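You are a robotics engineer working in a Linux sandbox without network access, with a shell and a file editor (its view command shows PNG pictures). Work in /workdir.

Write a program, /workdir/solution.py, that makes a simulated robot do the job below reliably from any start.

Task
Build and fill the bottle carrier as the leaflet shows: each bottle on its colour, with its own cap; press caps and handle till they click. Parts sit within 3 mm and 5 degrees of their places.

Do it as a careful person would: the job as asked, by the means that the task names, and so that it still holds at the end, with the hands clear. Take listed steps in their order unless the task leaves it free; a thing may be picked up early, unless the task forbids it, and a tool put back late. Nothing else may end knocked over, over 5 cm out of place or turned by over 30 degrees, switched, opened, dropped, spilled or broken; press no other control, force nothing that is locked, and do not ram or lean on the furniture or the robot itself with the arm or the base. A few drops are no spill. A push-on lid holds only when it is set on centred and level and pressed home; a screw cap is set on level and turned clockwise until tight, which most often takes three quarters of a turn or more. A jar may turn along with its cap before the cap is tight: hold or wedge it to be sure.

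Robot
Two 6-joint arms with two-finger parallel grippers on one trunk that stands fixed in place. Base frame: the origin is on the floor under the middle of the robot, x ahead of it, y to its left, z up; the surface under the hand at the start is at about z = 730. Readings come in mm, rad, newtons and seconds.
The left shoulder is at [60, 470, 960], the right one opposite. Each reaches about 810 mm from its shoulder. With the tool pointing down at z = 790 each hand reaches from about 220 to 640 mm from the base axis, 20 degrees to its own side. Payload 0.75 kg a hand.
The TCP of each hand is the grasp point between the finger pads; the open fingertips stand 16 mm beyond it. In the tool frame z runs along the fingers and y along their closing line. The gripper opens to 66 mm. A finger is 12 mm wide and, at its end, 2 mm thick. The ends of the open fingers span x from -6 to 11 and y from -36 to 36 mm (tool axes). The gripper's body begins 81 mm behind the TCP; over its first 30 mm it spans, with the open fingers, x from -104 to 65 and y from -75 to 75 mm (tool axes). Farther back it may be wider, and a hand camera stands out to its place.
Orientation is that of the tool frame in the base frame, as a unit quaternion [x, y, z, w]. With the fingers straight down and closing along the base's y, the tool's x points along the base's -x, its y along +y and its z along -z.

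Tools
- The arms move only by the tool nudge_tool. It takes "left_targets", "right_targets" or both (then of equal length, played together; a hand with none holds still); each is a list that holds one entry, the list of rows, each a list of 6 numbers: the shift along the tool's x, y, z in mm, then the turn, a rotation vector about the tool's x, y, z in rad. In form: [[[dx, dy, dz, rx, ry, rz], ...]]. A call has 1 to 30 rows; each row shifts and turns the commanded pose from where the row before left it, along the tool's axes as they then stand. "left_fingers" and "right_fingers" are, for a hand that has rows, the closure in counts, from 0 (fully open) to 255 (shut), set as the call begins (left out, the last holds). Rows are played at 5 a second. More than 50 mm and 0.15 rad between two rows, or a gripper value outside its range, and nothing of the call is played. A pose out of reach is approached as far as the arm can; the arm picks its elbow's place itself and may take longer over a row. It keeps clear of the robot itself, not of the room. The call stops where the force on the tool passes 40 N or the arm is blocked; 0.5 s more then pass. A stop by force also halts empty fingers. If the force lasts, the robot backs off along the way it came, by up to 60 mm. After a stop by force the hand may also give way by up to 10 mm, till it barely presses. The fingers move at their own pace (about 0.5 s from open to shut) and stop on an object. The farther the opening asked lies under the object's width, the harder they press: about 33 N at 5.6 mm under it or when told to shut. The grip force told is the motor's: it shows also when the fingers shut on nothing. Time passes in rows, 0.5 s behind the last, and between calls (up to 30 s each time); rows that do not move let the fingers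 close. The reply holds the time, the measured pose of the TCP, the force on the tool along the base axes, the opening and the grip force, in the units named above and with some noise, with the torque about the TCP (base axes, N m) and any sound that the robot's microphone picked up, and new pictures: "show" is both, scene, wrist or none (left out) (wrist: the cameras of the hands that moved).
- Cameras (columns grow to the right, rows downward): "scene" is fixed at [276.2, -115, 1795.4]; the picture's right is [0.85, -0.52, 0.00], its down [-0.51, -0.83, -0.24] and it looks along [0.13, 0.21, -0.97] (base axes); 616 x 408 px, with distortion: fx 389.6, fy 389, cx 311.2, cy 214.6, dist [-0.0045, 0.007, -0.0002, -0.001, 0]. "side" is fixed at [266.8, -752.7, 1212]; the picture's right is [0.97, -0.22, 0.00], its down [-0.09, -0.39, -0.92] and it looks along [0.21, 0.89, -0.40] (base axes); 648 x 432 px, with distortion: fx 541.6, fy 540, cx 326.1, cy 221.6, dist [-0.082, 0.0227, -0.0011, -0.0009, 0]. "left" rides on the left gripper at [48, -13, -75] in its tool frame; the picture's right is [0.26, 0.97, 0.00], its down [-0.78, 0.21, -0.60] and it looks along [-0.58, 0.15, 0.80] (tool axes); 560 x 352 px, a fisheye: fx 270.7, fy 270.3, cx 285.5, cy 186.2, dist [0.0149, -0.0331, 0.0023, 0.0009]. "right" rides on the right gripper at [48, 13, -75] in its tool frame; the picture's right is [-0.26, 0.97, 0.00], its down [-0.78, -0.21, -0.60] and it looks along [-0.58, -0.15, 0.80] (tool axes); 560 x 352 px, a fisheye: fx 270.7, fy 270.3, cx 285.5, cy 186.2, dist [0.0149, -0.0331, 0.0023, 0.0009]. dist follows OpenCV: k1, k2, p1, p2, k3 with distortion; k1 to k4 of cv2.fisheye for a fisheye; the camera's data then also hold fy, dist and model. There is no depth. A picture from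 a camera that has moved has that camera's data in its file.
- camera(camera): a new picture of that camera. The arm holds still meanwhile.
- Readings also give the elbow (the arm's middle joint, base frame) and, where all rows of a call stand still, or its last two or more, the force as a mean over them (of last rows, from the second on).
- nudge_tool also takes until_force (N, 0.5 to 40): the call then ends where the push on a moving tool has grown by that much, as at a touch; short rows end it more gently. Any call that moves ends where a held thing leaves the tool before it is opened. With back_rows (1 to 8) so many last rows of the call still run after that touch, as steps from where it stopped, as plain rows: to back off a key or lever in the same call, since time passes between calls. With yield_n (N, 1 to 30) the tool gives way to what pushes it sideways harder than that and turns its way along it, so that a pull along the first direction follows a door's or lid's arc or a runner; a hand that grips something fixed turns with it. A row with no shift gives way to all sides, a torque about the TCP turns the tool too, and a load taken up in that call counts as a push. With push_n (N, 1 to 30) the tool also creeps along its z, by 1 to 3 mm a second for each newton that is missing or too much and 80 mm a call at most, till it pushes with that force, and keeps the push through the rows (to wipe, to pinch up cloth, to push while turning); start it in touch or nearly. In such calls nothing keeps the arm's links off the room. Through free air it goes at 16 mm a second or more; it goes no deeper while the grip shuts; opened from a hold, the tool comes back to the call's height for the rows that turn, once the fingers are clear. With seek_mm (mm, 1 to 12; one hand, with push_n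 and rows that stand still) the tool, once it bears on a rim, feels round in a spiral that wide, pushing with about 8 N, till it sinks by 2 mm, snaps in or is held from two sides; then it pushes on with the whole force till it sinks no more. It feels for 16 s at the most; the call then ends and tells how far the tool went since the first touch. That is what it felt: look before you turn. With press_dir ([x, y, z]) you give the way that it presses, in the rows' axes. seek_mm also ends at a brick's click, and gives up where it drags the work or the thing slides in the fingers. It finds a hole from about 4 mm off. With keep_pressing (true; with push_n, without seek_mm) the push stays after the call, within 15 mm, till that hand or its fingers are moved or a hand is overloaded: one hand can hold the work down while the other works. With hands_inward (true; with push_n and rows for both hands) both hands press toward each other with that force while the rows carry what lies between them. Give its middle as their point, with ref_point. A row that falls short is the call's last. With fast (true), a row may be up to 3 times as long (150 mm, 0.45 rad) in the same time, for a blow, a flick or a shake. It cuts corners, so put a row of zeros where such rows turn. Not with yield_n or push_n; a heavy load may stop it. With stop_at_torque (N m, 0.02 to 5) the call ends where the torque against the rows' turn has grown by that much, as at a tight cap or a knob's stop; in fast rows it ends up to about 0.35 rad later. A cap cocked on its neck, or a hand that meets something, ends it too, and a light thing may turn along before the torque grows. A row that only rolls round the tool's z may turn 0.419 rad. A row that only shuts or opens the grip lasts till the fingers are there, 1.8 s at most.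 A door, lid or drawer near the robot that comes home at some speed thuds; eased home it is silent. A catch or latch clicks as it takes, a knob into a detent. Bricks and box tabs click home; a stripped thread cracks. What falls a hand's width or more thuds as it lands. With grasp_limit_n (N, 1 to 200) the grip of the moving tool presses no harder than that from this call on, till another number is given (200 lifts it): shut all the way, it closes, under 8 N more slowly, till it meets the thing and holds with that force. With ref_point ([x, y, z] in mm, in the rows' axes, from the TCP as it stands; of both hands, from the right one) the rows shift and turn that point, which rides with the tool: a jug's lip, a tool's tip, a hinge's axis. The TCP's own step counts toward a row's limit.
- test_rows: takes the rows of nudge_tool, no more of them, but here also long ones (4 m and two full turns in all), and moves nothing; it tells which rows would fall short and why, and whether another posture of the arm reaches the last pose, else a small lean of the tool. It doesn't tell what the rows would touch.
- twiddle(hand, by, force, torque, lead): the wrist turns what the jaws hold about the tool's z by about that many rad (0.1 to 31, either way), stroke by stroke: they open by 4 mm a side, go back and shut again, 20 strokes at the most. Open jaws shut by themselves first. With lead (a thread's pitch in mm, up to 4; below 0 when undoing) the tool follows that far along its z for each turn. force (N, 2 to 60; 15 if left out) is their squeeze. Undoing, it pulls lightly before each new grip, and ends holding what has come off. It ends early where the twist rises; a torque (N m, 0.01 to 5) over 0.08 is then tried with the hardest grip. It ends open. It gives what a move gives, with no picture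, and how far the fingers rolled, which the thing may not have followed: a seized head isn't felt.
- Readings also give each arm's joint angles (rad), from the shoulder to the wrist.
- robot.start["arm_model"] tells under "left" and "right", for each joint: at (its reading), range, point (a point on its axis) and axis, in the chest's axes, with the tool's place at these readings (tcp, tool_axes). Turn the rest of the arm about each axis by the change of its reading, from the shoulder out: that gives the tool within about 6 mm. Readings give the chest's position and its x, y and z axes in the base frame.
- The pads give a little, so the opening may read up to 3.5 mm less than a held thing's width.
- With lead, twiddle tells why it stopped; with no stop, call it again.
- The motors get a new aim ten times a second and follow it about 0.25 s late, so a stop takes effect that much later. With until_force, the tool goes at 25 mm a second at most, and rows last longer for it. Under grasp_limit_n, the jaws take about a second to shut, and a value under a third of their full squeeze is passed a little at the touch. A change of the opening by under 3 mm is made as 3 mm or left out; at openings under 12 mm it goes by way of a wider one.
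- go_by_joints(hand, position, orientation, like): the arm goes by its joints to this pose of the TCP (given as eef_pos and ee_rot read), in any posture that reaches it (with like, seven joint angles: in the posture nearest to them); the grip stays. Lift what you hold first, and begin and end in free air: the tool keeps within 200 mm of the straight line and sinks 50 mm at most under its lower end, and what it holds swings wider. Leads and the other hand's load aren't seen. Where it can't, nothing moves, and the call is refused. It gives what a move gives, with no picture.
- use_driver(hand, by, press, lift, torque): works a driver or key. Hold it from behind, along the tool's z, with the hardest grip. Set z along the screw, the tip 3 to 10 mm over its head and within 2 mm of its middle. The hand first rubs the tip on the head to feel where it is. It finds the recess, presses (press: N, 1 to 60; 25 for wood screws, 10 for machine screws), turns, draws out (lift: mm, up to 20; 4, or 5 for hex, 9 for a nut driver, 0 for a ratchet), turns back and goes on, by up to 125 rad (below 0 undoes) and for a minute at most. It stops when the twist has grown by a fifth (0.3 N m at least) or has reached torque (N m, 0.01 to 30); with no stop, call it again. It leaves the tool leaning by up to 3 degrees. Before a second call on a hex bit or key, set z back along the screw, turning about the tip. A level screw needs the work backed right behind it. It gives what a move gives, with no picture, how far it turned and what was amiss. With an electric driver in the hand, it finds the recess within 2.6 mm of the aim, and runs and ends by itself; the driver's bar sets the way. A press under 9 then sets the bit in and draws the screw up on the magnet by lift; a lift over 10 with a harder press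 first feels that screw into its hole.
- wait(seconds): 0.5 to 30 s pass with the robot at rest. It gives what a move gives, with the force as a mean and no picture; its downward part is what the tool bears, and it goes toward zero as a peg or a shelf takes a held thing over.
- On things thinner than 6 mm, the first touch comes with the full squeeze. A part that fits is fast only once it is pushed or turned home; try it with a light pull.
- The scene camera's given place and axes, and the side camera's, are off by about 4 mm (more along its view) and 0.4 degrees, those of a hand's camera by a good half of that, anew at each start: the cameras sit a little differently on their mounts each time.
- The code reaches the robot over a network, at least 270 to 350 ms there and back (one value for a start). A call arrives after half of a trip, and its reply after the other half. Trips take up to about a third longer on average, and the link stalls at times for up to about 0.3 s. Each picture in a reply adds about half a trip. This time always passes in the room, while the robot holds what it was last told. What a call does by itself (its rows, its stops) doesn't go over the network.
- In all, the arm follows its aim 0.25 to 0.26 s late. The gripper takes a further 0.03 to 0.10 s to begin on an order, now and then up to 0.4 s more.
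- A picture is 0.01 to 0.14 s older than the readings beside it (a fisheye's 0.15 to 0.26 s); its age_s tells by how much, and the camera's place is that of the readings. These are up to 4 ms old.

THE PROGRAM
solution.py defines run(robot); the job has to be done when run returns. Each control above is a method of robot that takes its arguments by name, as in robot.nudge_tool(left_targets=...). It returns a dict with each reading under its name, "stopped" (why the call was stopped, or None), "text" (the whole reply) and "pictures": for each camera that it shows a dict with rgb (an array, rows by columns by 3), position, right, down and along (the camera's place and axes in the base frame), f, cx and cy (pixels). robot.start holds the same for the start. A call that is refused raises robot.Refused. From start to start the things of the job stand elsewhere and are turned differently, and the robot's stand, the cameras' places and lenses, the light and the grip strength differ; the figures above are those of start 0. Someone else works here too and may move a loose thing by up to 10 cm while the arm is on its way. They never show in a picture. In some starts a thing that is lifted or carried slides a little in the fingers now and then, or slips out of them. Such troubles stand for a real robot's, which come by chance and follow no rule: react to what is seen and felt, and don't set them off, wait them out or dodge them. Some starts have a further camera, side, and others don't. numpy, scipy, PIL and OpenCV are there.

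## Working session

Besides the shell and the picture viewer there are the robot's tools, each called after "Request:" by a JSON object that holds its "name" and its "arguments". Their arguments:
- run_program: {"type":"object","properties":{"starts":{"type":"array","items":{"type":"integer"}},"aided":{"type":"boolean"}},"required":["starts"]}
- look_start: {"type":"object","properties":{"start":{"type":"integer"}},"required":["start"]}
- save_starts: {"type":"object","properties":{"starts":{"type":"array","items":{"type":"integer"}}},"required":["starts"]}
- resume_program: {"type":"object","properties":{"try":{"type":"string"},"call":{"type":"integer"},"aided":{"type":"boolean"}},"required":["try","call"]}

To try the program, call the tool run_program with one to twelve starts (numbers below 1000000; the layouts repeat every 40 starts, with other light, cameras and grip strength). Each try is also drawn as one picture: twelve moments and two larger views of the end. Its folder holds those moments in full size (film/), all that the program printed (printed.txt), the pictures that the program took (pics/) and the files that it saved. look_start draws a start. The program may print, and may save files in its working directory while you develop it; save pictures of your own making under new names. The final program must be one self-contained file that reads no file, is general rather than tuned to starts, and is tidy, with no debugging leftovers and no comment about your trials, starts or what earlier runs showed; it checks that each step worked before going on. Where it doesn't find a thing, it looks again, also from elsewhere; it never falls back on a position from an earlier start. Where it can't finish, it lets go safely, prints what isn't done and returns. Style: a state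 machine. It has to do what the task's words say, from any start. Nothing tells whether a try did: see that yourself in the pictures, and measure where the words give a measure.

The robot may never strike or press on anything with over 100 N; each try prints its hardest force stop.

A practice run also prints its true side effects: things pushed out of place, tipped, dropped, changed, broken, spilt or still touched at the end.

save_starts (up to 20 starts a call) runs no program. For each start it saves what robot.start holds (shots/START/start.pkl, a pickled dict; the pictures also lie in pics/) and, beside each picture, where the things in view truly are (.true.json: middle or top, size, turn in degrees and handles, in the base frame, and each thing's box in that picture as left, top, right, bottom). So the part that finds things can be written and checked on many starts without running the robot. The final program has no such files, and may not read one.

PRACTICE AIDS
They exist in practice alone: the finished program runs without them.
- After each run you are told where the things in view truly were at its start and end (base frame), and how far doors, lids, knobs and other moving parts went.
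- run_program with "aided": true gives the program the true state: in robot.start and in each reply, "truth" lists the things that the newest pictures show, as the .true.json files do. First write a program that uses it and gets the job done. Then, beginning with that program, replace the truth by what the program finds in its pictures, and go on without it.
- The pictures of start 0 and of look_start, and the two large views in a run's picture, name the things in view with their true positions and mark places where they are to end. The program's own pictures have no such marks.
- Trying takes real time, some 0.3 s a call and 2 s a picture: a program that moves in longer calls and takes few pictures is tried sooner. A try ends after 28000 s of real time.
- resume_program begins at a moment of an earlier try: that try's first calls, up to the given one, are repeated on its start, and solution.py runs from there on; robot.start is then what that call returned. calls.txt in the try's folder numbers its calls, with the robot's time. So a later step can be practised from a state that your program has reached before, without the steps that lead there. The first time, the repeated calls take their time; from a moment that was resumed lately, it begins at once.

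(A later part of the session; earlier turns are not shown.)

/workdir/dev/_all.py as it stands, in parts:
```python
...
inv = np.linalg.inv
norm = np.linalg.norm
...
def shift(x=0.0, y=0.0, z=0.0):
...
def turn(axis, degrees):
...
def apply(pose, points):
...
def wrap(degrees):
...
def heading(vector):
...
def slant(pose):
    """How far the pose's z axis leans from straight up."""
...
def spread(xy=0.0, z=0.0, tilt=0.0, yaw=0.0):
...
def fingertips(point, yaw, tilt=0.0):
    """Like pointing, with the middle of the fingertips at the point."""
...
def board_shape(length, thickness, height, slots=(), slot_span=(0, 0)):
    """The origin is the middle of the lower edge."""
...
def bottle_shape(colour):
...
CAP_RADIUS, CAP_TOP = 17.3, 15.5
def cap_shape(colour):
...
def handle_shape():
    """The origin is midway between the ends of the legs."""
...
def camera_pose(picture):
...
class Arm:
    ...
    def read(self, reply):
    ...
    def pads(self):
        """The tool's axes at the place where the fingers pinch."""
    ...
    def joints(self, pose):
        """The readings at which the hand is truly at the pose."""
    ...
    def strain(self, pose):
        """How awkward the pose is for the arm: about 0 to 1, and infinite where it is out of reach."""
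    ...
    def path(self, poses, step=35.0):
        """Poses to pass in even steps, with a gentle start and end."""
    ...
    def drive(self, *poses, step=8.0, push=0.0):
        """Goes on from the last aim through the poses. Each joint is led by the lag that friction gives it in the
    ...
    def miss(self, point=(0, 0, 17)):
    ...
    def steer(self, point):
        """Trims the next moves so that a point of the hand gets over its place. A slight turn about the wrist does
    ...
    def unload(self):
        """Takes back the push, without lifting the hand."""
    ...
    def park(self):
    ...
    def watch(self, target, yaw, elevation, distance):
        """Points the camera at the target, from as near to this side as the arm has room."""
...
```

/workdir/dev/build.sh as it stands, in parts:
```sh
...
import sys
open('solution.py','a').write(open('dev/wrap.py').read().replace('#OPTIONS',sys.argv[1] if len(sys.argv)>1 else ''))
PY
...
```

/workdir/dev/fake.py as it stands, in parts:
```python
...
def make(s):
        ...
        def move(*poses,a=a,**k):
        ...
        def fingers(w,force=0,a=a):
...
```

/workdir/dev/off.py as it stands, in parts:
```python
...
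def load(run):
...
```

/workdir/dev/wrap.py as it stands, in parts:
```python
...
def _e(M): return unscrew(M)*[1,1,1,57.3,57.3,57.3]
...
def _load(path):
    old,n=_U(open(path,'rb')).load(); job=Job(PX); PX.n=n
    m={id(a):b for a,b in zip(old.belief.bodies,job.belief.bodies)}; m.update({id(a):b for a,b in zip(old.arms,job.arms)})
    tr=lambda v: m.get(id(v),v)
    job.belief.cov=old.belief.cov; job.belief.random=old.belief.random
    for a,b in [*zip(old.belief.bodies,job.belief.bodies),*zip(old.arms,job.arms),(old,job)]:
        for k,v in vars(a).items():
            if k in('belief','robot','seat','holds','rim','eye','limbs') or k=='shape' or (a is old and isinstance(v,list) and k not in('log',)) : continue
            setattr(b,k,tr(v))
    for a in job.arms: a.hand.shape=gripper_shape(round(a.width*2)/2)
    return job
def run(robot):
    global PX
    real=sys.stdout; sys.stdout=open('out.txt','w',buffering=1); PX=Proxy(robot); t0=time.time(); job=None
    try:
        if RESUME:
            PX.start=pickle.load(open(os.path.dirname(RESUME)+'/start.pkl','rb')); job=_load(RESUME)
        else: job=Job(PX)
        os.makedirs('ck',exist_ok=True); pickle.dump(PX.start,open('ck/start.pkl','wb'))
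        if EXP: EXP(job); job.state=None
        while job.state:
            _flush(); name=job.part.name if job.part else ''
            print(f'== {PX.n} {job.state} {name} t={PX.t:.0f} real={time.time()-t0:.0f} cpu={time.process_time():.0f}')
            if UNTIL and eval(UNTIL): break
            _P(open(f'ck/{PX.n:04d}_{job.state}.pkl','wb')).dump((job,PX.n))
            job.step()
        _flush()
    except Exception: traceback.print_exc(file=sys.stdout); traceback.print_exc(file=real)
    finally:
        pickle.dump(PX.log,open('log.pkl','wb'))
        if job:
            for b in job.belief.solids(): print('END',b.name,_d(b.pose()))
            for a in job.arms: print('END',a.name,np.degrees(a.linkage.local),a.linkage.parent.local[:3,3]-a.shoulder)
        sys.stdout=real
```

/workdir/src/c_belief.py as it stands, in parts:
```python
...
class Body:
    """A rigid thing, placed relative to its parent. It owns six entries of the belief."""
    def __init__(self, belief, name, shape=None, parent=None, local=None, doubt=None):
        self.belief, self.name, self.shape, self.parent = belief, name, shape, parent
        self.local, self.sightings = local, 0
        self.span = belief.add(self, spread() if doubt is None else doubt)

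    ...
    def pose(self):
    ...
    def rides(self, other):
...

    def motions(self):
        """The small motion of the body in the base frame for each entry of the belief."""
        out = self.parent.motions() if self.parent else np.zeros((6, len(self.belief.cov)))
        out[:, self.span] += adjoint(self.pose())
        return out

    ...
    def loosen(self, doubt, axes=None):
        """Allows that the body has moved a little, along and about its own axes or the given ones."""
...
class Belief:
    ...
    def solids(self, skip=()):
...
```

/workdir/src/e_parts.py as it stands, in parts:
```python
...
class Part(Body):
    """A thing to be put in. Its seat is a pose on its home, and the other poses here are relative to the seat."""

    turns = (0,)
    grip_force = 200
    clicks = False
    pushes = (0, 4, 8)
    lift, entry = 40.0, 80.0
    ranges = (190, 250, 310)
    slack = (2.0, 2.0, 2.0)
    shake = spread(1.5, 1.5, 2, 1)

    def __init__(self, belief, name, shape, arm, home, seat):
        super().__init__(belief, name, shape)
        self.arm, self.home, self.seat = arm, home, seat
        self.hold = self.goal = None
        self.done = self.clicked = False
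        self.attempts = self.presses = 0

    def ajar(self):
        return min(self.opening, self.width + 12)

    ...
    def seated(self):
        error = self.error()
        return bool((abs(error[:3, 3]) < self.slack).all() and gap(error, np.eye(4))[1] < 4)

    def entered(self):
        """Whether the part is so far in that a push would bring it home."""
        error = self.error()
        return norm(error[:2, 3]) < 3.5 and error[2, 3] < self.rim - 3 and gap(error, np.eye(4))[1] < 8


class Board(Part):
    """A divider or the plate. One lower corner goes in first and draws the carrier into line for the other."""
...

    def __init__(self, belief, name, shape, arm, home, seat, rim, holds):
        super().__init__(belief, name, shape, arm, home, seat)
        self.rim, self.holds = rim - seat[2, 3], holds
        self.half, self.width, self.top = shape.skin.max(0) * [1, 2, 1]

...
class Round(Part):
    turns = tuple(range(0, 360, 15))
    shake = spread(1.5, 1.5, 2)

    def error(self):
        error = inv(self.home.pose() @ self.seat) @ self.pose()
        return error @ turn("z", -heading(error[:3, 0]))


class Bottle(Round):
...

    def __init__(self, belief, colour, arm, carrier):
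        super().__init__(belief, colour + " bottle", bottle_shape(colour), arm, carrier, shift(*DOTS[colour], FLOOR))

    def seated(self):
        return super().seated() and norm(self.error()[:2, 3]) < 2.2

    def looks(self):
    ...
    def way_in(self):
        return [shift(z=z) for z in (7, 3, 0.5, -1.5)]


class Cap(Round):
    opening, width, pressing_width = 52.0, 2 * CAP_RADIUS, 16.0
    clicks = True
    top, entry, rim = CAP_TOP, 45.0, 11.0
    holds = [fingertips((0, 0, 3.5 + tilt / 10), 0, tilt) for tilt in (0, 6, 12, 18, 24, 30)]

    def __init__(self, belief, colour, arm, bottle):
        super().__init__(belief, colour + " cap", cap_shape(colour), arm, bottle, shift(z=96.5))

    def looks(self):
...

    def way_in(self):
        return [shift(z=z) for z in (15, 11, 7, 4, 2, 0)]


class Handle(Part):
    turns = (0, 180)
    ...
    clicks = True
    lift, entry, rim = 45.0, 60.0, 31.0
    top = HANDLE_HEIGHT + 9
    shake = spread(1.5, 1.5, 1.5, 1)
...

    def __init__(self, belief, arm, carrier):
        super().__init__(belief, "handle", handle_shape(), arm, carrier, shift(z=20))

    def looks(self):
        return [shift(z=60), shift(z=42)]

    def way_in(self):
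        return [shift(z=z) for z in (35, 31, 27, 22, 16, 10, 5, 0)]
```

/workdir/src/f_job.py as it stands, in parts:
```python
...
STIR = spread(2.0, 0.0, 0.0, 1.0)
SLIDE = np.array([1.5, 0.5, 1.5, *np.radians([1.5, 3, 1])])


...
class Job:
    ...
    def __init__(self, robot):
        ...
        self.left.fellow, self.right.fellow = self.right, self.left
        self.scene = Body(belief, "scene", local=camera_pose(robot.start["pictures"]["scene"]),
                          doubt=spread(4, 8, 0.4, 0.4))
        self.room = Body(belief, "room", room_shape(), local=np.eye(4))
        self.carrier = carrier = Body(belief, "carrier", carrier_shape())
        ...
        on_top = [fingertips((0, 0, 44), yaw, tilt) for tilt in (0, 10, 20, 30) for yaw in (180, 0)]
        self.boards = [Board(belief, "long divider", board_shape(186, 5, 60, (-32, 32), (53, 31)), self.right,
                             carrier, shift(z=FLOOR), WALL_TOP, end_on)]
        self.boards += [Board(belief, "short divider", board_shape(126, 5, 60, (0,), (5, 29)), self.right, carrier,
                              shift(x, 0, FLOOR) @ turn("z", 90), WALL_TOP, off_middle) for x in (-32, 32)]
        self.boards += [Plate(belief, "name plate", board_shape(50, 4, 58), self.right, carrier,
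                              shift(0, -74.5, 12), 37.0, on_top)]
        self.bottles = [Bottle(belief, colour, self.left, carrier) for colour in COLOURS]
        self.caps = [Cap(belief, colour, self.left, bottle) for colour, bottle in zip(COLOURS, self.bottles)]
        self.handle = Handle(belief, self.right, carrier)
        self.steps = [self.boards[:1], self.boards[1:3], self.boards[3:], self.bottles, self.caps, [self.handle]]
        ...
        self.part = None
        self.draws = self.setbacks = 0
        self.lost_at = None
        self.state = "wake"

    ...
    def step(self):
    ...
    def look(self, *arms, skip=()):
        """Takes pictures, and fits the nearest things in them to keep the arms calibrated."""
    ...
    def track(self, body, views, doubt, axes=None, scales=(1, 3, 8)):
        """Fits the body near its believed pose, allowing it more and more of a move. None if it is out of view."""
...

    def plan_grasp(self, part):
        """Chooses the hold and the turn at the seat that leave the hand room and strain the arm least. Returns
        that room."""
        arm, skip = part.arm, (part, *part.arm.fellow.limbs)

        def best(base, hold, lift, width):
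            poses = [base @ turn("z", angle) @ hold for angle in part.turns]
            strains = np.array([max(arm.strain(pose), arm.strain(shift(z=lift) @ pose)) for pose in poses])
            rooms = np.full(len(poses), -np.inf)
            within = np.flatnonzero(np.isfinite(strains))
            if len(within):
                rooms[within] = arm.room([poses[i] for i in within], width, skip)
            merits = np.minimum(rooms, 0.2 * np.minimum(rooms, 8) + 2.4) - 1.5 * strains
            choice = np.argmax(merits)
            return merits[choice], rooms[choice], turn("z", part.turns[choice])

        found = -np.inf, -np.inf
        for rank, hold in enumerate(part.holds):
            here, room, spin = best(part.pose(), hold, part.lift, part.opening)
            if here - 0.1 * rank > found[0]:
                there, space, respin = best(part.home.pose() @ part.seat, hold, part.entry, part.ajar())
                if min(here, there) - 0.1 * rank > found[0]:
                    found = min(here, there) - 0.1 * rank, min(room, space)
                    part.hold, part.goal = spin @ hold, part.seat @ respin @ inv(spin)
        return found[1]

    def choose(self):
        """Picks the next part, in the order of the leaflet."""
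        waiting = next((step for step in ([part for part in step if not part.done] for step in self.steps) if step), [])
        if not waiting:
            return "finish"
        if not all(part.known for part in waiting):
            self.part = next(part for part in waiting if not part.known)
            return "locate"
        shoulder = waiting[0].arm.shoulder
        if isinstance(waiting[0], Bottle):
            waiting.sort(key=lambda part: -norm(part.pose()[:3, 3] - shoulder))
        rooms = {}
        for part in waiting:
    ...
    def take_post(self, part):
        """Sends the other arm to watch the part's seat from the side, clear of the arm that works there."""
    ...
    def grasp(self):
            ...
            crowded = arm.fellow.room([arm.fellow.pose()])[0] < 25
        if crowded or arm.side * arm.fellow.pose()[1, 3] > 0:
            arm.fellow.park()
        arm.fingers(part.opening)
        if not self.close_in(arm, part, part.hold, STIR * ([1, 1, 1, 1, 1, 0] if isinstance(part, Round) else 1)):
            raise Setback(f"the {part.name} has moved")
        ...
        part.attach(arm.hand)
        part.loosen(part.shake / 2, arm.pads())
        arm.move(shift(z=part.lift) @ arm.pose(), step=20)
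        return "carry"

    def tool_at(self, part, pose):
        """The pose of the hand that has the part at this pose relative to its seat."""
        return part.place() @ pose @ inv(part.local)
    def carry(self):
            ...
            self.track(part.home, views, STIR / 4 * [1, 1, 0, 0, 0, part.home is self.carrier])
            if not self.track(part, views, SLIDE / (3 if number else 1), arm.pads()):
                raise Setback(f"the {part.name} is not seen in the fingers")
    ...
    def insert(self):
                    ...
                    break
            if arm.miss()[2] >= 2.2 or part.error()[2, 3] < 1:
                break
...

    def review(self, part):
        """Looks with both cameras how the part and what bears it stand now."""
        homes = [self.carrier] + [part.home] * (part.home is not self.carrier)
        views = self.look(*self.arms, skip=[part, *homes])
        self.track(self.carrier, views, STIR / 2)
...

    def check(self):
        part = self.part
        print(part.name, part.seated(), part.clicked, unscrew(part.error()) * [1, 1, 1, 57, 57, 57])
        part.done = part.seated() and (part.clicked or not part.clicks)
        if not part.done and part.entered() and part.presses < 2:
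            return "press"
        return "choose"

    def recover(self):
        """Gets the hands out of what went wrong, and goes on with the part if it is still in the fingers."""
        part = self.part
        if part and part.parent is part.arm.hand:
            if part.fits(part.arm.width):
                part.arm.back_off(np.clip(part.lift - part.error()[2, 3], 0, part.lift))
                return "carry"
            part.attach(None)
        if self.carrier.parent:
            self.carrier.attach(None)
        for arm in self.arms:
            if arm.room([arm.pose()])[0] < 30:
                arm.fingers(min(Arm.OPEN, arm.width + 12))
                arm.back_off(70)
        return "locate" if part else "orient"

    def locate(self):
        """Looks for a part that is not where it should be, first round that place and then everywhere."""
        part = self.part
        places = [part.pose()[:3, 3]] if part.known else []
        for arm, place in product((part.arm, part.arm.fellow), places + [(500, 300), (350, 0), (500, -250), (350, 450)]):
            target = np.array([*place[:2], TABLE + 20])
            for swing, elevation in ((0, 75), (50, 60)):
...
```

```bash
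cd /workdir; python - <<'E'
def rep(a,b):
    global s
    assert s.count(a)==1,(s.count(a),a)
    s=s.replace(a,b)
s=open('src/e_parts.py').read()
rep("    pushes = (0, 4, 8)\n","    pushes, rest = (0, 4, 8), 1.0\n")
rep("    shake = spread(1.5, 1.5, 2, 1)\n\n    def __init__(self, belief, name, shape, arm","    shake = spread(1.5, 1.5, 2, 1)\n    slide = np.array([1.5, 0.5, 1.5, *np.radians([1.5, 3, 1])])\n\n    def __init__(self, belief, name, shape, arm")
rep("    turns = tuple(range(0, 360, 15))\n    shake = spread(1.5, 1.5, 2)\n","    turns = tuple(range(0, 360, 15))\n")
rep('''        return super().seated() and norm(self.error()[:2, 3]) < 2.2
''','''        error = self.error()
        return norm(error[:2, 3]) < (2.5 if self.done else min(2.5, 1.6 + 0.2 * self.attempts)) and self.standing()

    def standing(self):
        error = self.error()
        return norm(error[:2, 3]) < 9 and abs(error[2, 3]) < 3 and slant(error) < 4

    def entered(self):
        return False
''')
rep("        return [shift(z=z) for z in (7, 3, 0.5, -1.5)]","        return [shift(z=z) for z in (7, 3, 0)]")
rep("    top, entry, rim = CAP_TOP, 45.0, 11.0\n","    top, entry, rim, rest = CAP_TOP, 45.0, 11.0, 2.7\n    shake = spread(1.2, 1.2, 0.6)\n    slide = np.array([1.5, 0.5, 1.5, *np.radians([0.4, 0.7, 0.4])])\n")
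rep("(15, 11, 7, 4, 2, 0)]","(15, 11, 7, 4, 2, 0.5)]")
rep("lift, entry, rim = 45.0, 60.0, 31.0","lift, entry, rim, rest = 45.0, 60.0, 26.0, 2.0")
rep("arm, carrier, shift(z=20))","arm, carrier, shift(z=24.3))")
rep("[shift(z=60), shift(z=42)]","[shift(z=56), shift(z=38)]")
rep("(35, 31, 27, 22, 16, 10, 5, 0)","(32, 27, 23, 18, 12, 6, 1)")
rep("    def __init__(self, belief, name, shape, arm, home, seat):\n        super().__init__(belief, name, shape)\n        self.arm, self.home, self.seat = arm, home, seat\n        self.hold = self.goal = None",
    "    def __init__(self, belief, name, shape, home, seat):\n        super().__init__(belief, name, shape)\n        self.home, self.seat = home, seat\n        self.arm = self.hold = self.goal = None")
rep("name, shape, arm, home, seat, rim, holds):\n        super().__init__(belief, name, shape, arm, home, seat)","name, shape, home, seat, rim, holds):\n        super().__init__(belief, name, shape, home, seat)")
rep("colour, arm, carrier):\n        super().__init__(belief, colour + \" bottle\", bottle_shape(colour), arm, carrier,","colour, carrier):\n        super().__init__(belief, colour + \" bottle\", bottle_shape(colour), carrier,")
rep("colour, arm, bottle):\n        super().__init__(belief, colour + \" cap\", cap_shape(colour), arm, bottle,","colour, bottle):\n        super().__init__(belief, colour + \" cap\", cap_shape(colour), bottle,")
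rep("belief, arm, carrier):\n        super().__init__(belief, \"handle\", handle_shape(), arm, carrier,","belief, carrier):\n        super().__init__(belief, \"handle\", handle_shape(), carrier,")
open('src/e_parts.py','w').write(s)

s=open('src/c_belief.py').read()
rep("        self.local, self.sightings = local, 0\n","        self.local = local\n")
rep('''    def motions(self):
        """The small motion of the body''','''    def load(self):
        """The body and all that rides on it."""
        return [body for body in self.belief.solids() if body is self or body.rides(self)]

    def motions(self):
        """The small motion of the body''')
open('src/c_belief.py','w').write(s)

s=open('src/f_job.py').read()
rep("SLIDE = np.array([1.5, 0.5, 1.5, *np.radians([1.5, 3, 1])])\n","")
rep('''        self.scene = Body(belief, "scene", local=camera_pose(robot.start["pictures"]["scene"]),
                          doubt=spread(4, 8, 0.4, 0.4))
''','')
rep('''(53, 31)), self.right,
                             carrier, shift''','''(53, 31)), carrier,
                             shift''')
rep("(5, 29)), self.right, carrier,","(5, 29)), carrier,")
rep('''board_shape(50, 4, 58), self.right, carrier,
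                              shift(0, -74.5, 12), 37.0, on_top)]''','''board_shape(50, 4, 58), carrier, shift(0, -74.5, 12), 37.0, on_top)]''')
rep("Bottle(belief, colour, self.left, carrier)","Bottle(belief, colour, carrier)")
rep("Cap(belief, colour, self.left, bottle)","Cap(belief, colour, bottle)")
rep("Handle(belief, self.right, carrier)","Handle(belief, carrier)")
rep("        self.draws = self.setbacks = 0\n        self.lost_at = None\n","        self.draws = self.setbacks = self.inspections = 0\n")
i=s.index("    def plan_grasp"); j=s.index("    def choose")
s=s[:i]+'''    def plan_grasp(self, part):
        """Chooses the arm, the hold and the turn at the seat that leave the hand room and strain the arm least.
        Returns that room."""
        def best(base, lift, width):
            poses = [base @ turn("z", angle) @ hold for angle in part.turns]
            strains = np.array([max(arm.strain(pose), arm.strain(shift(z=lift) @ pose)) for pose in poses])
            rooms = np.full(len(poses), -np.inf)
            within = np.flatnonzero(np.isfinite(strains))
            if len(within):
                rooms[within] = arm.room([poses[i] for i in within], width, (*part.load(), *arm.fellow.limbs))
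            merits = np.minimum(rooms, 0.2 * np.minimum(rooms, 8) + 2.4) - 1.5 * strains
            choice = np.argmax(merits)
            return merits[choice], rooms[choice], turn("z", part.turns[choice])

        found = -np.inf, -np.inf
        for arm, (rank, hold) in product(self.arms, enumerate(part.holds)):
            here, room, spin = best(part.pose(), part.lift, part.ajar() if part.parent is part.home else part.opening)
            if here - 0.1 * rank > found[0]:
                there, space, respin = best(part.home.pose() @ part.seat, part.entry, part.ajar())
                if min(here, there) - 0.1 * rank > found[0]:
                    found = min(here, there) - 0.1 * rank, min(room, space)
                    part.arm, part.hold, part.goal = arm, spin @ hold, part.seat @ respin @ inv(spin)
        return found[1]

'''+s[j:]
rep('''        if not waiting:
            return "finish"
''','''        if not waiting:
            return "inspect"
''')
rep('''        shoulder = waiting[0].arm.shoulder
        if isinstance(waiting[0], Bottle):
            waiting.sort(key=lambda part: -norm(part.pose()[:3, 3] - shoulder))
''','''        if isinstance(waiting[0], Bottle):
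            waiting.sort(key=lambda part: (not part.standing(), -norm(part.pose()[:3, 3] - self.left.shoulder)))
''')
rep('''        arm.fingers(part.opening)
        if not self.close_in''','''        standing = isinstance(part, Bottle) and part.standing()
        if standing:
            self.take_post(part)
        arm.fingers(part.ajar() if part.parent is part.home else part.opening)
        if not self.close_in''')
rep('''        if crowded or arm.side * arm.fellow.pose()[1, 3] > 0:
            arm.fellow.park()
''','''        if crowded or arm.side * arm.fellow.pose()[1, 3] > 0:
            arm.fellow.park()
''')
rep('''        part.loosen(part.shake / 2, arm.pads())
''','''        part.loosen(part.shake / 2, arm.pads())
        if standing:
            self.track(part, self.look(*self.arms, skip=[part]), spread(1))
            arm.move(self.tool_at(part, np.eye(4)), free=False)
            return "centre"
''')
rep("SLIDE / (3 if number else 1)","part.slide / (3 if number else 1)")
i=s.index("            if arm.miss()[2] >= 2.2 or part.error()"); j=s.index("    def review")
s=s[:i]+'''            if arm.miss()[2] >= 2.2 or part.error()[2, 3] < part.rest:
                break
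        if isinstance(part, Bottle) and part.error()[2, 3] < 8:
            return "centre"
        if push:
            arm.unload()
        return "release"

    def centre(self):
        """Slides a bottle on the floor of its cell to the middle of its dot."""
        part, arm, push = self.part, self.part.arm, 0
        for attempt in range(9):
            *aside, height = part.error()[:3, 3]
            if norm(aside) < 0.6 + 0.1 * attempt and height < 0.8 + 0.1 * attempt:
                break
            push += 2.5 if height > 0.8 and push < 9 else 0
            arm.steer(part.local[:3, 3])
            arm.drive(self.tool_at(part, shift(z=-0.5)), push=push)
        return "release"

'''+s[j:]
rep('''        homes = [self.carrier] + [part.home] * (part.home is not self.carrier)
''','''        homes = [self.carrier] + [part.home] * (part.home is not self.carrier)
''')
i=s.index("    def check"); j=s.index("    def recover")
s=s[:i]+'''    def check(self):
        part = self.part
        part.done = part.clicked if part.clicks else part.seated()
        if not part.done and part.entered() and part.presses < 2 * part.attempts:
            return "press"
        if isinstance(part, Cap):
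            part.home.done = part.home.seated()
        return "choose"

    def inspect(self):
        """Looks at the filled carrier from both sides, and has what is off its place put right."""
        self.inspections += 1
        target = apply(self.carrier.pose(), (0, 0, 70))
        for arm in self.arms:
            arm.fellow.park()
            if arm.watch(target, heading(target - arm.shoulder), 55, 250):
                view = arm.view()
                self.track(self.carrier, [view], STIR / 2)
                for bottle in self.bottles:
                    self.track(bottle, [view], spread(0.4), scales=(1,))
        for bottle in self.bottles:
            bottle.done = bottle.seated()
        return "finish" if self.inspections > 2 or all(part.done for part in self.parts) else "choose"

'''+s[j:]
rep("        if part and part.parent is part.arm.hand:","        if part and part.arm and part.parent is part.arm.hand:")
rep("product((part.arm, part.arm.fellow), places +","product(arms, places +")
rep("        places = [part.pose()[:3, 3]] if part.known else []\n","        places = [part.pose()[:3, 3]] if part.known else []\n        arms = (part.arm, part.arm.fellow) if part.arm else self.arms\n")
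open('src/f_job.py','w').write(s)
s=open('dev/wrap.py').read()
rep("            job.step()\n","            if job.state=='check': p=job.part; print('CHECK',p.name,p.seated(),p.clicked,_e(p.error()),_e(p.home.error())[:3] if isinstance(p,Cap) else '')\n            job.step()\n")
rep("    m={id(a):b for a,b in zip(old.belief.bodies,job.belief.bodies)}","    keep=[i for i,b in enumerate(old.belief.bodies) if b.name!='scene']; ix=np.concatenate([np.arange(6*i,6*i+6) for i in keep]); old.belief.cov=old.belief.cov[np.ix_(ix,ix)]; old.belief.bodies=[old.belief.bodies[i] for i in keep]\n    m={id(a):b for a,b in zip(old.belief.bodies,job.belief.bodies)}")
rep("'eye','limbs')","'eye','limbs','span','scene')")
open('dev/wrap.py','w').write(s)
E
cat dev/fake.py
```

```text
"""Offline smoke test: kinematic robot with perfect truth, no pictures."""
from lib import *
import time
from geo import truth
def make(s):
    st=pickle.load(open(f'/workdir/shots/{s}/start.pkl','rb'))
    class Rb:
        start=st; Refused=KeyError
    job=Job(Rb); t=truth(s); g=lambda n:[x for x in t if n in x['name']]
    c=g('base')[0]; job.carrier.local=shift(*c['centre'][:2],730)@turn('z',c['yaw'])@shift(0,4.5)
    L=g('long')[0]; job.kit.local=shift(*L['centre'][:2],730)@turn('z',L['yaw'])
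    for p,xy in zip((*job.boards,job.handle),((0,0),(-45,-55),(-45,-110),(78,-85),(0,54.5))): p.parent=job.kit; p.local=shift(*xy,6)
    for b,cp,col in zip(job.bottles,job.caps,COLOURS):
        b.local=shift(*g(col+' juice bottle')[0]['centre'][:2],736); x=g(col+' juice cap')
        cp.local=shift(*x[0]['centre'][:2],x[0]['centre'][2]-8) if x else shift(300,400,730)
    d=job.bottles[1].local[:3,3]-job.bottles[3].local[:3,3]; job.tray.local=job.bottles[5].local@turn('z',heading(d)-90)@shift(-93,0,-6)
    for a in job.arms:
        def move(*poses,a=a,**k):
            for p in a.path(poses):
                if not np.isfinite(a.strain(p)): job.warn.append((job.state,job.part and job.part.name,a.name,np.degrees(a.joints(p)).round().tolist())); break
            a.linkage.angles=a.joints(poses[-1])
        def fingers(w,force=0,a=a):
            a.width=w if w else (job.part.width if job.part else WALL); a.hand.shape=gripper_shape(a.width); a.opening=w
        a.move=move; a.fingers=fingers; a.anchor=lambda:None; a.view=lambda a=a:a.eye
    job.belief.observe=lambda *a,**k:1.; job.take_stock=lambda v:None; job.search=lambda *a:True; job.warn=[]
    return job
if __name__=='__main__':
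  for s in eval(sys.argv[1]):
    job=make(s); t=time.time(); out=[]; so=sys.stdout
    while job.state:
        st=job.state
        if st=='check': job.part.done=True; job.part.local=job.part.goal.copy(); job.state='choose'; continue
        job.step()
        if st=='draw': out.append(str(desc(job.carrier.pose())[[0,1,3]].round()))
        if st=='choose' and job.state=='grasp': out.append(f"{job.part.name[:2]}{180-slant(job.part.hold):.0f}/{job.plan_grasp(job.part):.0f}")
    print(s,f'{time.time()-t:.0f}s',' '.join(out),job.warn[:3])
```

```bash
cd /workdir/dev; python - <<'E'
s=open('fake.py').read()
a=s.index("        def move(*poses"); b=s.index("        def fingers")
s=s[:a]+'''        def drive(*poses,a=a,step=8,push=0):
            for p in a.path([a.aim,*poses],step):
                if not np.isfinite(a.strain(p)) and job.state!='wake': job.warn.append((job.state,job.part and job.part.name,a.name,np.degrees(a.joints(p)).round().tolist())); break
            a.linkage.angles=a.joints(poses[-1]); a.aim=poses[-1]; a.clicks+=push>=12; job.n+=1
'''+s[b:]
s=s.replace("a.move=move;","a.drive=drive;").replace("job.warn=[]","job.warn=[]; job.n=0")
s=s.replace("if st=='check': job.part.done=True; job.part.local=job.part.goal.copy(); job.state='choose'; continue","if st=='check': job.part.local=job.part.goal.copy()")
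s=s.replace('{job.part.name[:2]}{180','{job.part.name[:2]}{job.part.arm.name[0].upper()}{180')
open('fake.py','w').write(s)
E
(OMP_NUM_THREADS=1 timeout 560 python fake.py "range(0,40,2)" > /tmp/f0.txt 2>&1 &) ; OMP_NUM_THREADS=1 timeout 560 python fake.py "range(1,40,2)" > /tmp/f1.txt 2>&1; sleep 5; cat /tmp/f0.txt /tmp/f1.txt | cut -c1-420
```

```text
(no output)
```

```bash
cd /workdir/dev; OMP_NUM_THREADS=1 timeout -s INT 60 python -u fake.py "[1]" 2>&1 | tail -30 | cut -c1-300
```

```text
1 27s [306.  10.  90.] [306.  10.  90.] loR48/2 shR10/10 shR10/10 naR10/5 grL26/5 puL26/7 orL26/6 yeL8/8 reL8/6 blL0/7 reL6/6 orL0/6 yeL0/5 grL6/3 blL0/6 puL0/6 haR38/33 [('carry', 'green cap', 'left', [-50.0, 57.0, 32.0, 2.0, 86.0, -16.0]), ('carry', 'green cap', 'left', [-62.0, 59.0, 26.0, 0.0, 89
```

```bash
cd /workdir/dev; (OMP_NUM_THREADS=1 python -u fake.py "range(0,40,2)" > /tmp/f0.txt 2>&1 &) ; (OMP_NUM_THREADS=1 python -u fake.py "range(1,40,2)" > /tmp/f1.txt 2>&1 &); sleep 575; cat /tmp/f0.txt /tmp/f1.txt | sed 's/\.0//g; s/\. / /g; s/  */ /g' | cut -c1-330
```

```text
0 27s [306 14 -90.] [306 14 -90.] loR48/2 shR10/10 shR0/10 naR0/6 grL26/7 puL26/6 orL26/6 yeL14/6 reL0/7 blL0/7 reL0/6 orL0/6 yeL12/6 grL0/3 blL0/6 puL0/6 haR38/33 [('carry', 'purple cap', 'left', [-67, 59, 25, 0, 97, -7]), ('carry', 'purple cap', 'left', [-67, 57, 28, 0, 94, -7])]
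2 31s [285 15 89.] [285 15 89.] loR48/2 shR0/10 shR10/10 naR10/5 grL14/6 puL8/6 orL8/6 yeL8/8 reL8/6 blL0/7 reL6/6 orL6/6 yeL0/6 grL6/3 blL0/6 puL0/6 haR26/30 [('carry', 'green cap', 'left', [-56, 56, 33, 1, 86, -11]), ('carry', 'green cap', 'left', [-64, 57, 30, 0, 88, -3])]
4 28s [307 11 -90.] [307 11 -90.] loR48/2 shR10/10 shR0/10 naR0/6 grL30/6 puL30/6 orL30/6 yeL14/6 reL0/7 blL0/7 reL0/6 orL0/6 yeL12/6 blL0/6 puL0/6 grL0/2 haR32/31 [('carry', 'yellow cap', 'left', [-62, 54, 34, -3, 80, 13]), ('carry', 'purple cap', 'left', [-67, 60, 22, -0, 98, -8]), ('carry', 'purple cap', 'left', [-67, 58, 27,
6 27s [306 11 -90.] [306 11 -90.] loR48/2 shR10/10 shR0/10 naR0/6 grL26/7 puL26/6 orL26/5 yeL14/6 reL0/7 blL0/7 reL0/6 orL0/6 yeL12/6 grL0/3 blL0/6 puL0/6 haR26/29 [('carry', 'purple cap', 'left', [-67, 59, 24, 0, 97, -7]), ('carry', 'purple cap', 'left', [-67, 58, 28, 0, 94, -8])]
8 24s [305 10 90.] [305 10 90.] loR48/2 shR0/10 shR10/10 naR10/5 grL30/5 puL26/7 orL26/6 yeL8/4 reL8/6 blL0/7 reL6/6 orL0/6 yeL0/6 grL6/3 blL0/6 puL0/6 haR20/30 [('carry', 'green cap', 'left', [-51, 57, 33, 2, 85, -21]), ('carry', 'green cap', 'left', [-62, 59, 26, 0, 89, -2])]
10 23s [305 24 -90.] [305 24 -90.] loR48/2 shR10/10 shR0/10 naR0/6 grL14/4 puL8/6 orL8/6 yeL14/6 reL0/7 blL0/7 reL0/6 orL0/6 yeL12/6 grL0/6 blL0/6 puL0/6 haR20/30 [('carry', 'purple cap', 'left', [-67, 55, 32, 0, 93, -7])]
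12 24s [305 -8 90.] [305 -8 90.] loR48/2 shR0/10 shR10/10 naR10/5 grL30/5 puL26/7 orL26/6 yeL8/4 reL14/6 blL8/6 reL12/6 orL0/6 yeL0/6 grL18/6 blL0/3 puL0/6 haR26/29 [('carry', 'blue cap', 'left', [-56, 55, 33, -0, 92, -2]), ('carry', 'blue cap', 'left', [-60, 55, 33, -0, 92, 0])]
14 27s [306 10 -90.] [306 10 -90.] loR48/2 shR10/10 shR0/10 naR0/6 grL26/4 puL26/6 orL26/5 yeL14/6 reL8/6 blL0/7 reL0/6 orL0/6 yeL12/6 grL0/5 blL0/6 puL0/6 haR26/30 [('carry', 'yellow cap', 'left', [-62, 54, 34, 0, 80, -2]), ('carry', 'purple cap', 'left', [-68, 60, 22, 0, 98, -8]), ('carry', 'purple cap', 'left', [-68, 58, 27, 
16 27s [306 10 90.] [306 10 90.] loR48/2 shR0/10 shR10/10 naR10/5 grL30/5 puL30/8 orL26/6 yeL8/4 reL8/6 blL0/7 reL6/6 orL0/6 yeL0/6 grL12/3 blL0/6 puL0/6 haR26/30 [('carry', 'green cap', 'left', [-62, 54, 34, 0, 80, -2])]
18 26s [306 12 -90.] [306 12 -90.] loR48/2 shR10/10 shR0/10 naR0/6 grL26/5 puL26/6 orL26/5 yeL14/6 reL0/7 blL0/7 reL0/6 orL0/6 yeL12/6 grL0/3 blL0/6 puL0/6 haR38/33 [('carry', 'purple cap', 'left', [-67, 59, 25, 0, 96, -7]), ('carry', 'purple cap', 'left', [-68, 58, 28, 0, 94, -7])]
20 23s [305 11 -90.] [305 11 -90.] loR48/2 shR10/10 shR0/10 naR0/6 grL30/6 puL30/6 orL30/6 yeL14/6 reL0/7 blL0/7 reL0/6 orL0/6 yeL12/6 grL0/3 blL0/6 puL0/6 haR32/31 [('carry', 'purple cap', 'left', [-67, 59, 24, 0, 97, -7]), ('carry', 'purple cap', 'left', [-68, 58, 28, 0, 94, -8])]
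choose: no room to take the orange bottle
choose: no room to take the orange bottle
choose: no room to take the orange bottle
choose: no room to take the orange bottle
choose: no room to take the orange bottle
choose: no room to take the orange bottle
choose: no room to take the orange bottle
choose: no room to take the orange bottle
choose: no room to take the orange bottle
choose: no room to take the orange bottle
choose: no room to take the orange bottle
choose: no room to take the orange bottle
choose: no room to take the orange bottle
choose: no room to take the orange bottle
choose: no room to take the orange bottle
choose: no room to take the orange bottle
not done: the orange bottle
not done: the red cap
not done: the orange cap
not done: the yellow cap
not done: the green cap
not done: the blue cap
not done: the purple cap
not done: the handle
22 23s [306 10 90.] [306 10 90.] loR48/2 shR0/10 shR10/10 naR10/5 grL30/5 puL30/5 yeL8/4 reL14/6 blL8/6 []
24 25s [306 12 90.] [306 12 90.] loR48/2 shR10/10 shR10/10 naR10/5 grL26/5 puL26/7 orL26/6 yeL8/8 reL8/6 blL0/7 reL6/6 orL0/6 yeL0/6 grL12/6 blL0/6 puL0/6 haR38/33 []
26 21s [306 11 90.] [306 11 90.] loR48/2 shR10/10 shR10/10 naR10/5 grL30/5 puL26/3 orL26/3 yeL8/8 reL8/6 blL0/7 reL6/6 orL0/6 yeL0/6 grL6/3 blL0/6 puL0/6 haR38/33 [('carry', 'green cap', 'left', [-49, 56, 34, 2, 85, -18]), ('carry', 'green cap', 'left', [-62, 59, 26, 0, 89, -2])]
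28 22s [306 2 90.] [306 2 90.] loR48/2 shR0/10 shR10/10 naR10/5 grL30/5 puL26/7 orL26/6 yeL8/4 reL14/6 blL0/7 reL12/6 orL0/6 yeL0/7 grL12/6 blL0/6 puL0/6 haR26/29 [('carry', 'green cap', 'left', [-59, 56, 33, 1, 80, -4]), ('carry', 'green cap', 'left', [-62, 55, 33, 0, 80, -2])]
30 24s [307 2 90.] [307 2 90.] loR48/2 shR0/10 shR10/10 naR10/5 grL22/5 puL14/8 orL14/6 yeL8/8 reL14/6 blL0/7 reL12/6 orL6/6 yeL0/6 grL12/3 blL0/6 puL0/6 haR12/32 [('carry', 'green cap', 'left', [-57, 56, 33, -4, 81, 24]), ('carry', 'green cap', 'left', [-62, 56, 32, -3, 81, 13])]
32 22s [306 12 90.] [306 12 90.] loR48/2 shR10/10 shR10/10 naR10/5 grL26/5 puL26/7 orL26/6 reL8/6 yeL8/8 blL0/7 reL6/6 orL0/6 yeL0/6 grL6/3 blL0/6 puL0/6 haR26/30 [('carry', 'green cap', 'left', [-50, 57, 33, 2, 85, -18]), ('carry', 'green cap', 'left', [-62, 59, 26, 0, 89, -2])]
34 21s [306 12 -90.] [306 12 -90.] loR48/2 shR10/10 shR0/10 naR0/6 grL26/7 puL26/6 orL26/5 yeL14/6 reL0/7 blL0/7 reL0/6 orL0/6 yeL12/6 grL0/3 blL0/6 puL0/6 haR38/33 [('carry', 'purple cap', 'left', [-67, 59, 25, 0, 96, -7]), ('carry', 'purple cap', 'left', [-68, 58, 28, 0, 94, -7])]
36 22s [305 11 90.] [305 11 90.] loR48/2 shR10/10 shR10/10 naR10/5 grL26/4 puL26/5 orL26/5 yeL8/8 reL8/6 blL0/7 reL6/6 orL0/6 yeL0/6 grL12/3 blL0/6 puL0/6 haR38/33 []
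38 27s [306 10 -90.] [306 10 -90.] loR48/2 shR10/10 shR0/10 naR0/6 grL14/4 puL14/6 orL8/6 yeL14/6 reL0/7 blL0/7 reL0/6 orL0/6 yeL12/6 grL0/3 blL0/6 puL0/6 haR12/32 [('carry', 'yellow cap', 'left', [-62, 54, 34, 0, 80, -2]), ('carry', 'purple cap', 'left', [-67, 60, 21, 0, 98, -8]), ('carry', 'purple cap', 'left', [-68, 58, 27, -
1 27s [306 10 90.] [306 10 90.] loR48/2 shR10/10 shR10/10 naR10/5 grL26/5 puL26/7 orL26/6 yeL8/8 reL8/6 blL0/7 reL6/6 orL0/6 yeL0/5 grL6/3 blL0/6 puL0/6 haR38/33 [('carry', 'green cap', 'left', [-50, 57, 32, 2, 86, -16]), ('carry', 'green cap', 'left', [-62, 59, 26, 0, 89, -2])]
choose: no room to take the green bottle
choose: no room to take the green bottle
choose: no room to take the green bottle
choose: no room to take the green bottle
choose: no room to take the green bottle
choose: no room to take the green bottle
choose: no room to take the green bottle
choose: no room to take the green bottle
choose: no room to take the green bottle
choose: no room to take the green bottle
choose: no room to take the green bottle
choose: no room to take the green bottle
choose: no room to take the green bottle
choose: no room to take the green bottle
choose: no room to take the green bottle
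choose: no room to take the green bottle
not done: the green bottle
not done: the red cap
not done: the orange cap
not done: the yellow cap
not done: the green cap
not done: the blue cap
not done: the purple cap
not done: the handle
3 26s [305 12 -90.] [305 12 -90.] loR48/2 shR10/10 shR0/10 naR0/6 orL30/3 yeL14/6 reL0/7 blL0/7 puL30/0 []
5 31s [306 10 -90.] [306 10 -90.] loR48/2 shR10/10 shR0/10 naR0/6 grL14/4 puL14/6 orL8/6 yeL14/6 reL0/7 blL0/7 reL0/6 orL0/5 yeL12/6 grL0/6 blL0/6 puL0/6 haR12/32 [('carry', 'yellow cap', 'left', [-62, 55, 34, 0, 80, -2]), ('carry', 'purple cap', 'left', [-67, 61, 21, 0, 98, -8]), ('carry', 'purple cap', 'left', [-68, 58, 27, -0
7 30s [306 10 -90.] [306 10 -90.] loR48/2 shR10/10 shR0/10 naR0/6 grL18/4 puL14/6 orL14/6 yeL14/6 reL0/7 blL0/7 reL0/6 orL0/6 yeL12/6 blL0/6 puL0/6 grL0/2 haR12/32 [('carry', 'yellow cap', 'left', [-62, 55, 34, 0, 80, -2]), ('carry', 'purple cap', 'left', [-67, 60, 21, 0, 98, -7]), ('carry', 'purple cap', 'left', [-68, 58, 27, 0
9 23s [306 11 -90.] [306 11 -90.] loR48/2 shR10/10 shR0/10 naR0/6 grL26/4 puL26/6 orL26/5 yeL14/6 reL8/6 blL0/7 reL0/6 orL0/6 yeL12/6 grL0/3 blL0/6 puL0/6 haR26/30 [('carry', 'purple cap', 'left', [-67, 59, 23, 0, 97, -7]), ('carry', 'purple cap', 'left', [-67, 58, 28, 0, 95, -8])]
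11 21s [305 12 -90.] [305 12 -90.] loR48/2 shR10/10 shR0/10 naR0/6 grL26/7 puL26/6 orL26/6 yeL14/6 reL0/7 blL0/7 reL0/6 orL0/6 yeL12/6 grL0/3 blL0/6 puL0/6 haR32/31 [('carry', 'purple cap', 'left', [-67, 58, 26, -0, 96, -7]), ('carry', 'purple cap', 'left', [-68, 58, 28, 0, 94, -8])]
13 25s [306 10 -90.] [306 10 -90.] loR48/2 shR10/10 shR0/10 naR0/6 grL14/4 puL14/6 orL8/6 yeL14/6 reL0/7 blL0/7 reL0/6 orL0/6 yeL12/6 grL0/3 blL0/6 puL0/6 haR12/32 [('carry', 'yellow cap', 'left', [-62, 54, 34, 0, 80, -2]), ('carry', 'purple cap', 'left', [-67, 60, 21, 0, 98, -8]), ('carry', 'purple cap', 'left', [-68, 58, 27, 0
15 27s [307 9 90.] [307 9 90.] loR48/2 shR0/10 shR10/10 naR10/5 grL30/5 puL30/6 orL30/4 yeL14/4 reL14/6 blL0/7 reL6/6 orL0/6 yeL0/6 blL0/6 puL0/6 grL6/2 haR26/30 [('carry', 'green cap', 'left', [-51, 57, 33, 1, 85, -10]), ('carry', 'green cap', 'left', [-62, 59, 25, -1, 90, 13])]
17 28s [306 14 90.] [306 14 90.] loR48/2 shR10/10 shR10/10 naR10/5 grL26/5 puL26/5 orL26/3 yeL8/8 blL0/7 reL8/6 reL6/6 orL0/6 yeL0/6 blL0/6 puL0/6 grL6/2 haR38/33 [('carry', 'green cap', 'left', [-48, 56, 34, 2, 84, -17]), ('carry', 'green cap', 'left', [-62, 58, 27, 0, 89, -2])]
19 26s [306 12 -90.] [306 12 -90.] loR48/2 shR10/10 shR0/10 naR0/6 grL26/7 puL26/6 orL26/5 yeL14/6 reL0/7 blL0/7 reL0/6 orL0/6 yeL12/6 grL0/6 blL0/6 puL0/6 haR38/33 [('carry', 'purple cap', 'left', [-67, 59, 25, 0, 97, -7]), ('carry', 'purple cap', 'left', [-67, 58, 28, 0, 94, -7])]
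choose: no room to take the orange bottle
choose: no room to take the orange bottle
choose: no room to take the orange bottle
choose: no room to take the orange bottle
choose: no room to take the orange bottle
choose: no room to take the orange bottle
choose: no room to take the orange bottle
choose: no room to take the orange bottle
choose: no room to take the orange bottle
choose: no room to take the orange bottle
choose: no room to take the orange bottle
choose: no room to take the orange bottle
choose: no room to take the orange bottle
choose: no room to take the orange bottle
choose: no room to take the orange bottle
choose: no room to take the orange bottle
not done: the orange bottle
not done: the red cap
not done: the orange cap
not done: the yellow cap
not done: the green cap
not done: the blue cap
not done: the purple cap
not done: the handle
21 19s [306 10 -90.] [306 10 -90.] loR48/2 shR10/10 shR0/10 naR0/6 grL30/6 puL30/6 yeL18/5 reL8/6 blL8/6 []
23 28s [305 10 -90.] [305 10 -90.] loR48/2 shR10/10 shR0/10 naR0/6 grL8/4 puL8/6 orL8/6 yeL14/6 reL0/7 blL0/7 reL0/6 orL0/6 yeL12/6 grL0/6 blL0/6 puL0/6 haR20/30 [('carry', 'yellow cap', 'left', [-62, 54, 34, 0, 80, -2]), ('carry', 'purple cap', 'left', [-68, 61, 21, -0, 98, 7]), ('carry', 'purple cap', 'left', [-68, 58, 27, -0,
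25 27s [306 12 90.] [306 12 90.] loR48/2 shR0/10 shR10/10 naR10/5 grL18/5 puL8/4 orL8/6 yeL8/8 reL14/6 blL0/7 reL6/6 orL0/4 yeL0/6 grL6/3 blL0/6 puL0/6 haR12/32 [('carry', 'green cap', 'left', [-54, 57, 32, 1, 86, -7]), ('carry', 'green cap', 'left', [-62, 59, 26, -1, 89, 13])]
27 24s [306 10 -90.] [306 10 -90.] loR48/2 shR10/10 shR0/10 naR0/6 grL14/4 puL14/6 orL8/6 yeL14/6 reL0/7 blL0/7 reL0/6 orL0/6 yeL12/6 grL0/3 blL0/6 puL0/6 haR12/32 [('carry', 'purple cap', 'left', [-68, 60, 22, 0, 98, -8]), ('carry', 'purple cap', 'left', [-68, 58, 27, 0, 95, -8])]
29 22s [306 10 -90.] [306 10 -90.] loR48/2 shR10/10 shR0/10 naR0/6 grL30/5 puL30/6 orL30/6 yeL14/6 reL8/6 blL0/7 reL0/6 orL0/6 yeL12/6 grL0/3 blL0/6 puL0/6 haR20/30 [('carry', 'purple cap', 'left', [-67, 60, 22, 0, 98, -7]), ('carry', 'purple cap', 'left', [-68, 58, 27, 0, 95, -8])]
31 24s [308 -10 90.] [308 -10 90.] loR48/2 shR0/10 shR10/10 naR10/5 grL22/5 puL14/7 orL14/6 yeL8/8 reL14/6 blL8/6 reL12/6 orL6/6 yeL0/6 grL12/6 blL6/6 puL0/6 haR12/32 [('carry', 'green cap', 'left', [-55, 57, 32, 3, 79, -11]), ('carry', 'green cap', 'left', [-63, 59, 27, 1, 83, -3])]
33 21s [306 10 -90.] [306 10 -90.] loR48/2 shR10/10 shR0/10 naR0/6 grL26/4 puL26/6 orL26/5 yeL14/6 reL8/6 blL0/7 reL0/6 orL0/6 yeL12/6 grL0/6 blL0/6 puL0/6 haR26/30 [('carry', 'yellow cap', 'left', [-62, 54, 34, 0, 80, -2]), ('carry', 'purple cap', 'left', [-67, 60, 22, 0, 98, -8]), ('carry', 'purple cap', 'left', [-68, 58, 27, 
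35 21s [305 11 90.] [305 11 90.] loR48/2 shR10/10 shR10/10 naR10/5 grL30/4 puL30/7 orL30/5 yeL8/8 reL8/6 blL0/7 reL6/6 orL0/6 yeL0/6 blL0/6 puL0/6 grL6/2 haR38/33 [('carry', 'green cap', 'left', [-48, 56, 34, 2, 85, -17]), ('carry', 'green cap', 'left', [-62, 59, 26, 0, 89, -2])]
37 22s [306 10 -90.] [306 10 -90.] loR48/2 shR10/10 shR0/10 naR0/6 grL30/6 puL30/6 orL30/3 yeL14/6 reL8/6 blL0/7 reL0/6 orL0/6 yeL12/6 grL0/6 blL0/6 puL0/6 haR26/29 [('carry', 'yellow cap', 'left', [-62, 54, 34, 0, 80, -2]), ('carry', 'purple cap', 'left', [-67, 60, 22, 0, 98, -8]), ('carry', 'purple cap', 'left', [-68, 58, 27, 
39 28s [305 11 90.] [305 11 90.] loR48/2 shR0/10 shR10/10 naR10/5 grL14/6 puL8/6 orL8/6 yeL8/8 reL8/6 blL0/7 reL6/6 orL0/6 yeL0/6 grL6/3 blL0/6 puL0/6 haR26/29 [('carry', 'green cap', 'left', [-51, 57, 33, 2, 85, -15]), ('carry', 'green cap', 'left', [-62, 59, 26, 0, 89, -2])]
```

```bash
cd /workdir/dev; cat > f2.py <<'E'
from fake import *
for s in (3,21,22,4,20):
    j=make(s); a=j.left
    for b in j.bottles:
        p=b.pose()[:3,3]; d=norm(p[:2]-a.shoulder[:2])
        if d>600:
            h=heading(p-a.shoulder)
            print(s,b.name,p,round(d),[(t,[np.degrees(a.joints(shift(*p)@shift(z=l)@fingertips((0,0,59),h,t))[2]).round() for l in (0,110)]) for t in (30,36,42)])
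E
OMP_NUM_THREADS=1 python f2.py | sed 's/np.float64//g'
```

```text
3 orange bottle [667. 458. 736.] 607 [(30, [(79.0), (74.0)]), (36, [(86.0), (81.0)]), (42, [(91.0), (88.0)])]
3 green bottle [673. 306. 736.] 635 [(30, [(70.0), (63.0)]), (36, [(77.0), (72.0)]), (42, [(83.0), (79.0)])]
3 purple bottle [670. 382. 736.] 616 [(30, [(76.0), (70.0)]), (36, [(83.0), (78.0)]), (42, [(89.0), (85.0)])]
21 orange bottle [672. 353. 736.] 623 [(30, [(74.0), (68.0)]), (36, [(81.0), (76.0)]), (42, [(86.0), (83.0)])]
21 green bottle [657. 202. 736.] 654 [(30, [(61.0), (54.0)]), (36, [(69.0), (64.0)]), (42, [(76.0), (72.0)])]
21 purple bottle [664. 277. 736.] 634 [(30, [(70.0), (63.0)]), (36, [(77.0), (72.0)]), (42, [(83.0), (79.0)])]
22 orange bottle [671. 347. 736.] 623 [(30, [(74.0), (68.0)]), (36, [(81.0), (76.0)]), (42, [(86.0), (83.0)])]
22 green bottle [659. 196. 736.] 659 [(30, [(59.0), (52.0)]), (36, [(68.0), (62.0)]), (42, [(75.0), (70.0)])]
22 purple bottle [665. 272. 736.] 637 [(30, [(69.0), (62.0)]), (36, [(76.0), (71.0)]), (42, [(82.0), (78.0)])]
4 green bottle [663. 315. 736.] 623 [(30, [(74.0), (68.0)]), (36, [(81.0), (76.0)]), (42, [(87.0), (83.0)])]
4 purple bottle [660. 391. 736.] 605 [(30, [(80.0), (74.0)]), (36, [(86.0), (82.0)]), (42, [(92.0), (88.0)])]
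20 green bottle [664. 322. 736.] 622 [(30, [(74.0), (68.0)]), (36, [(81.0), (76.0)]), (42, [(87.0), (83.0)])]
20 purple bottle [661. 398. 736.] 605 [(30, [(80.0), (74.0)]), (36, [(86.0), (82.0)]), (42, [(92.0), (88.0)])]
```

```bash
cd /workdir; ls shots/*/pics/000_side.png | tr '\n' ' ' | sed 's#shots/##g; s#/pics/000_side.png##g'; python dev/mont.py view/a.png 2 1.2 shots/3/pics/000_scene.png shots/21/pics/000_scene.png shots/22/pics/000_scene.png shots/8/pics/000_side.png
```

```text
0 1 10 11 12 13 14 15 16 17 18 19 2 20 21 22 23 24 25 26 27 28 29 3 30 31 32 33 34 35 36 37 38 39 4 5 6 7 8 9 
```

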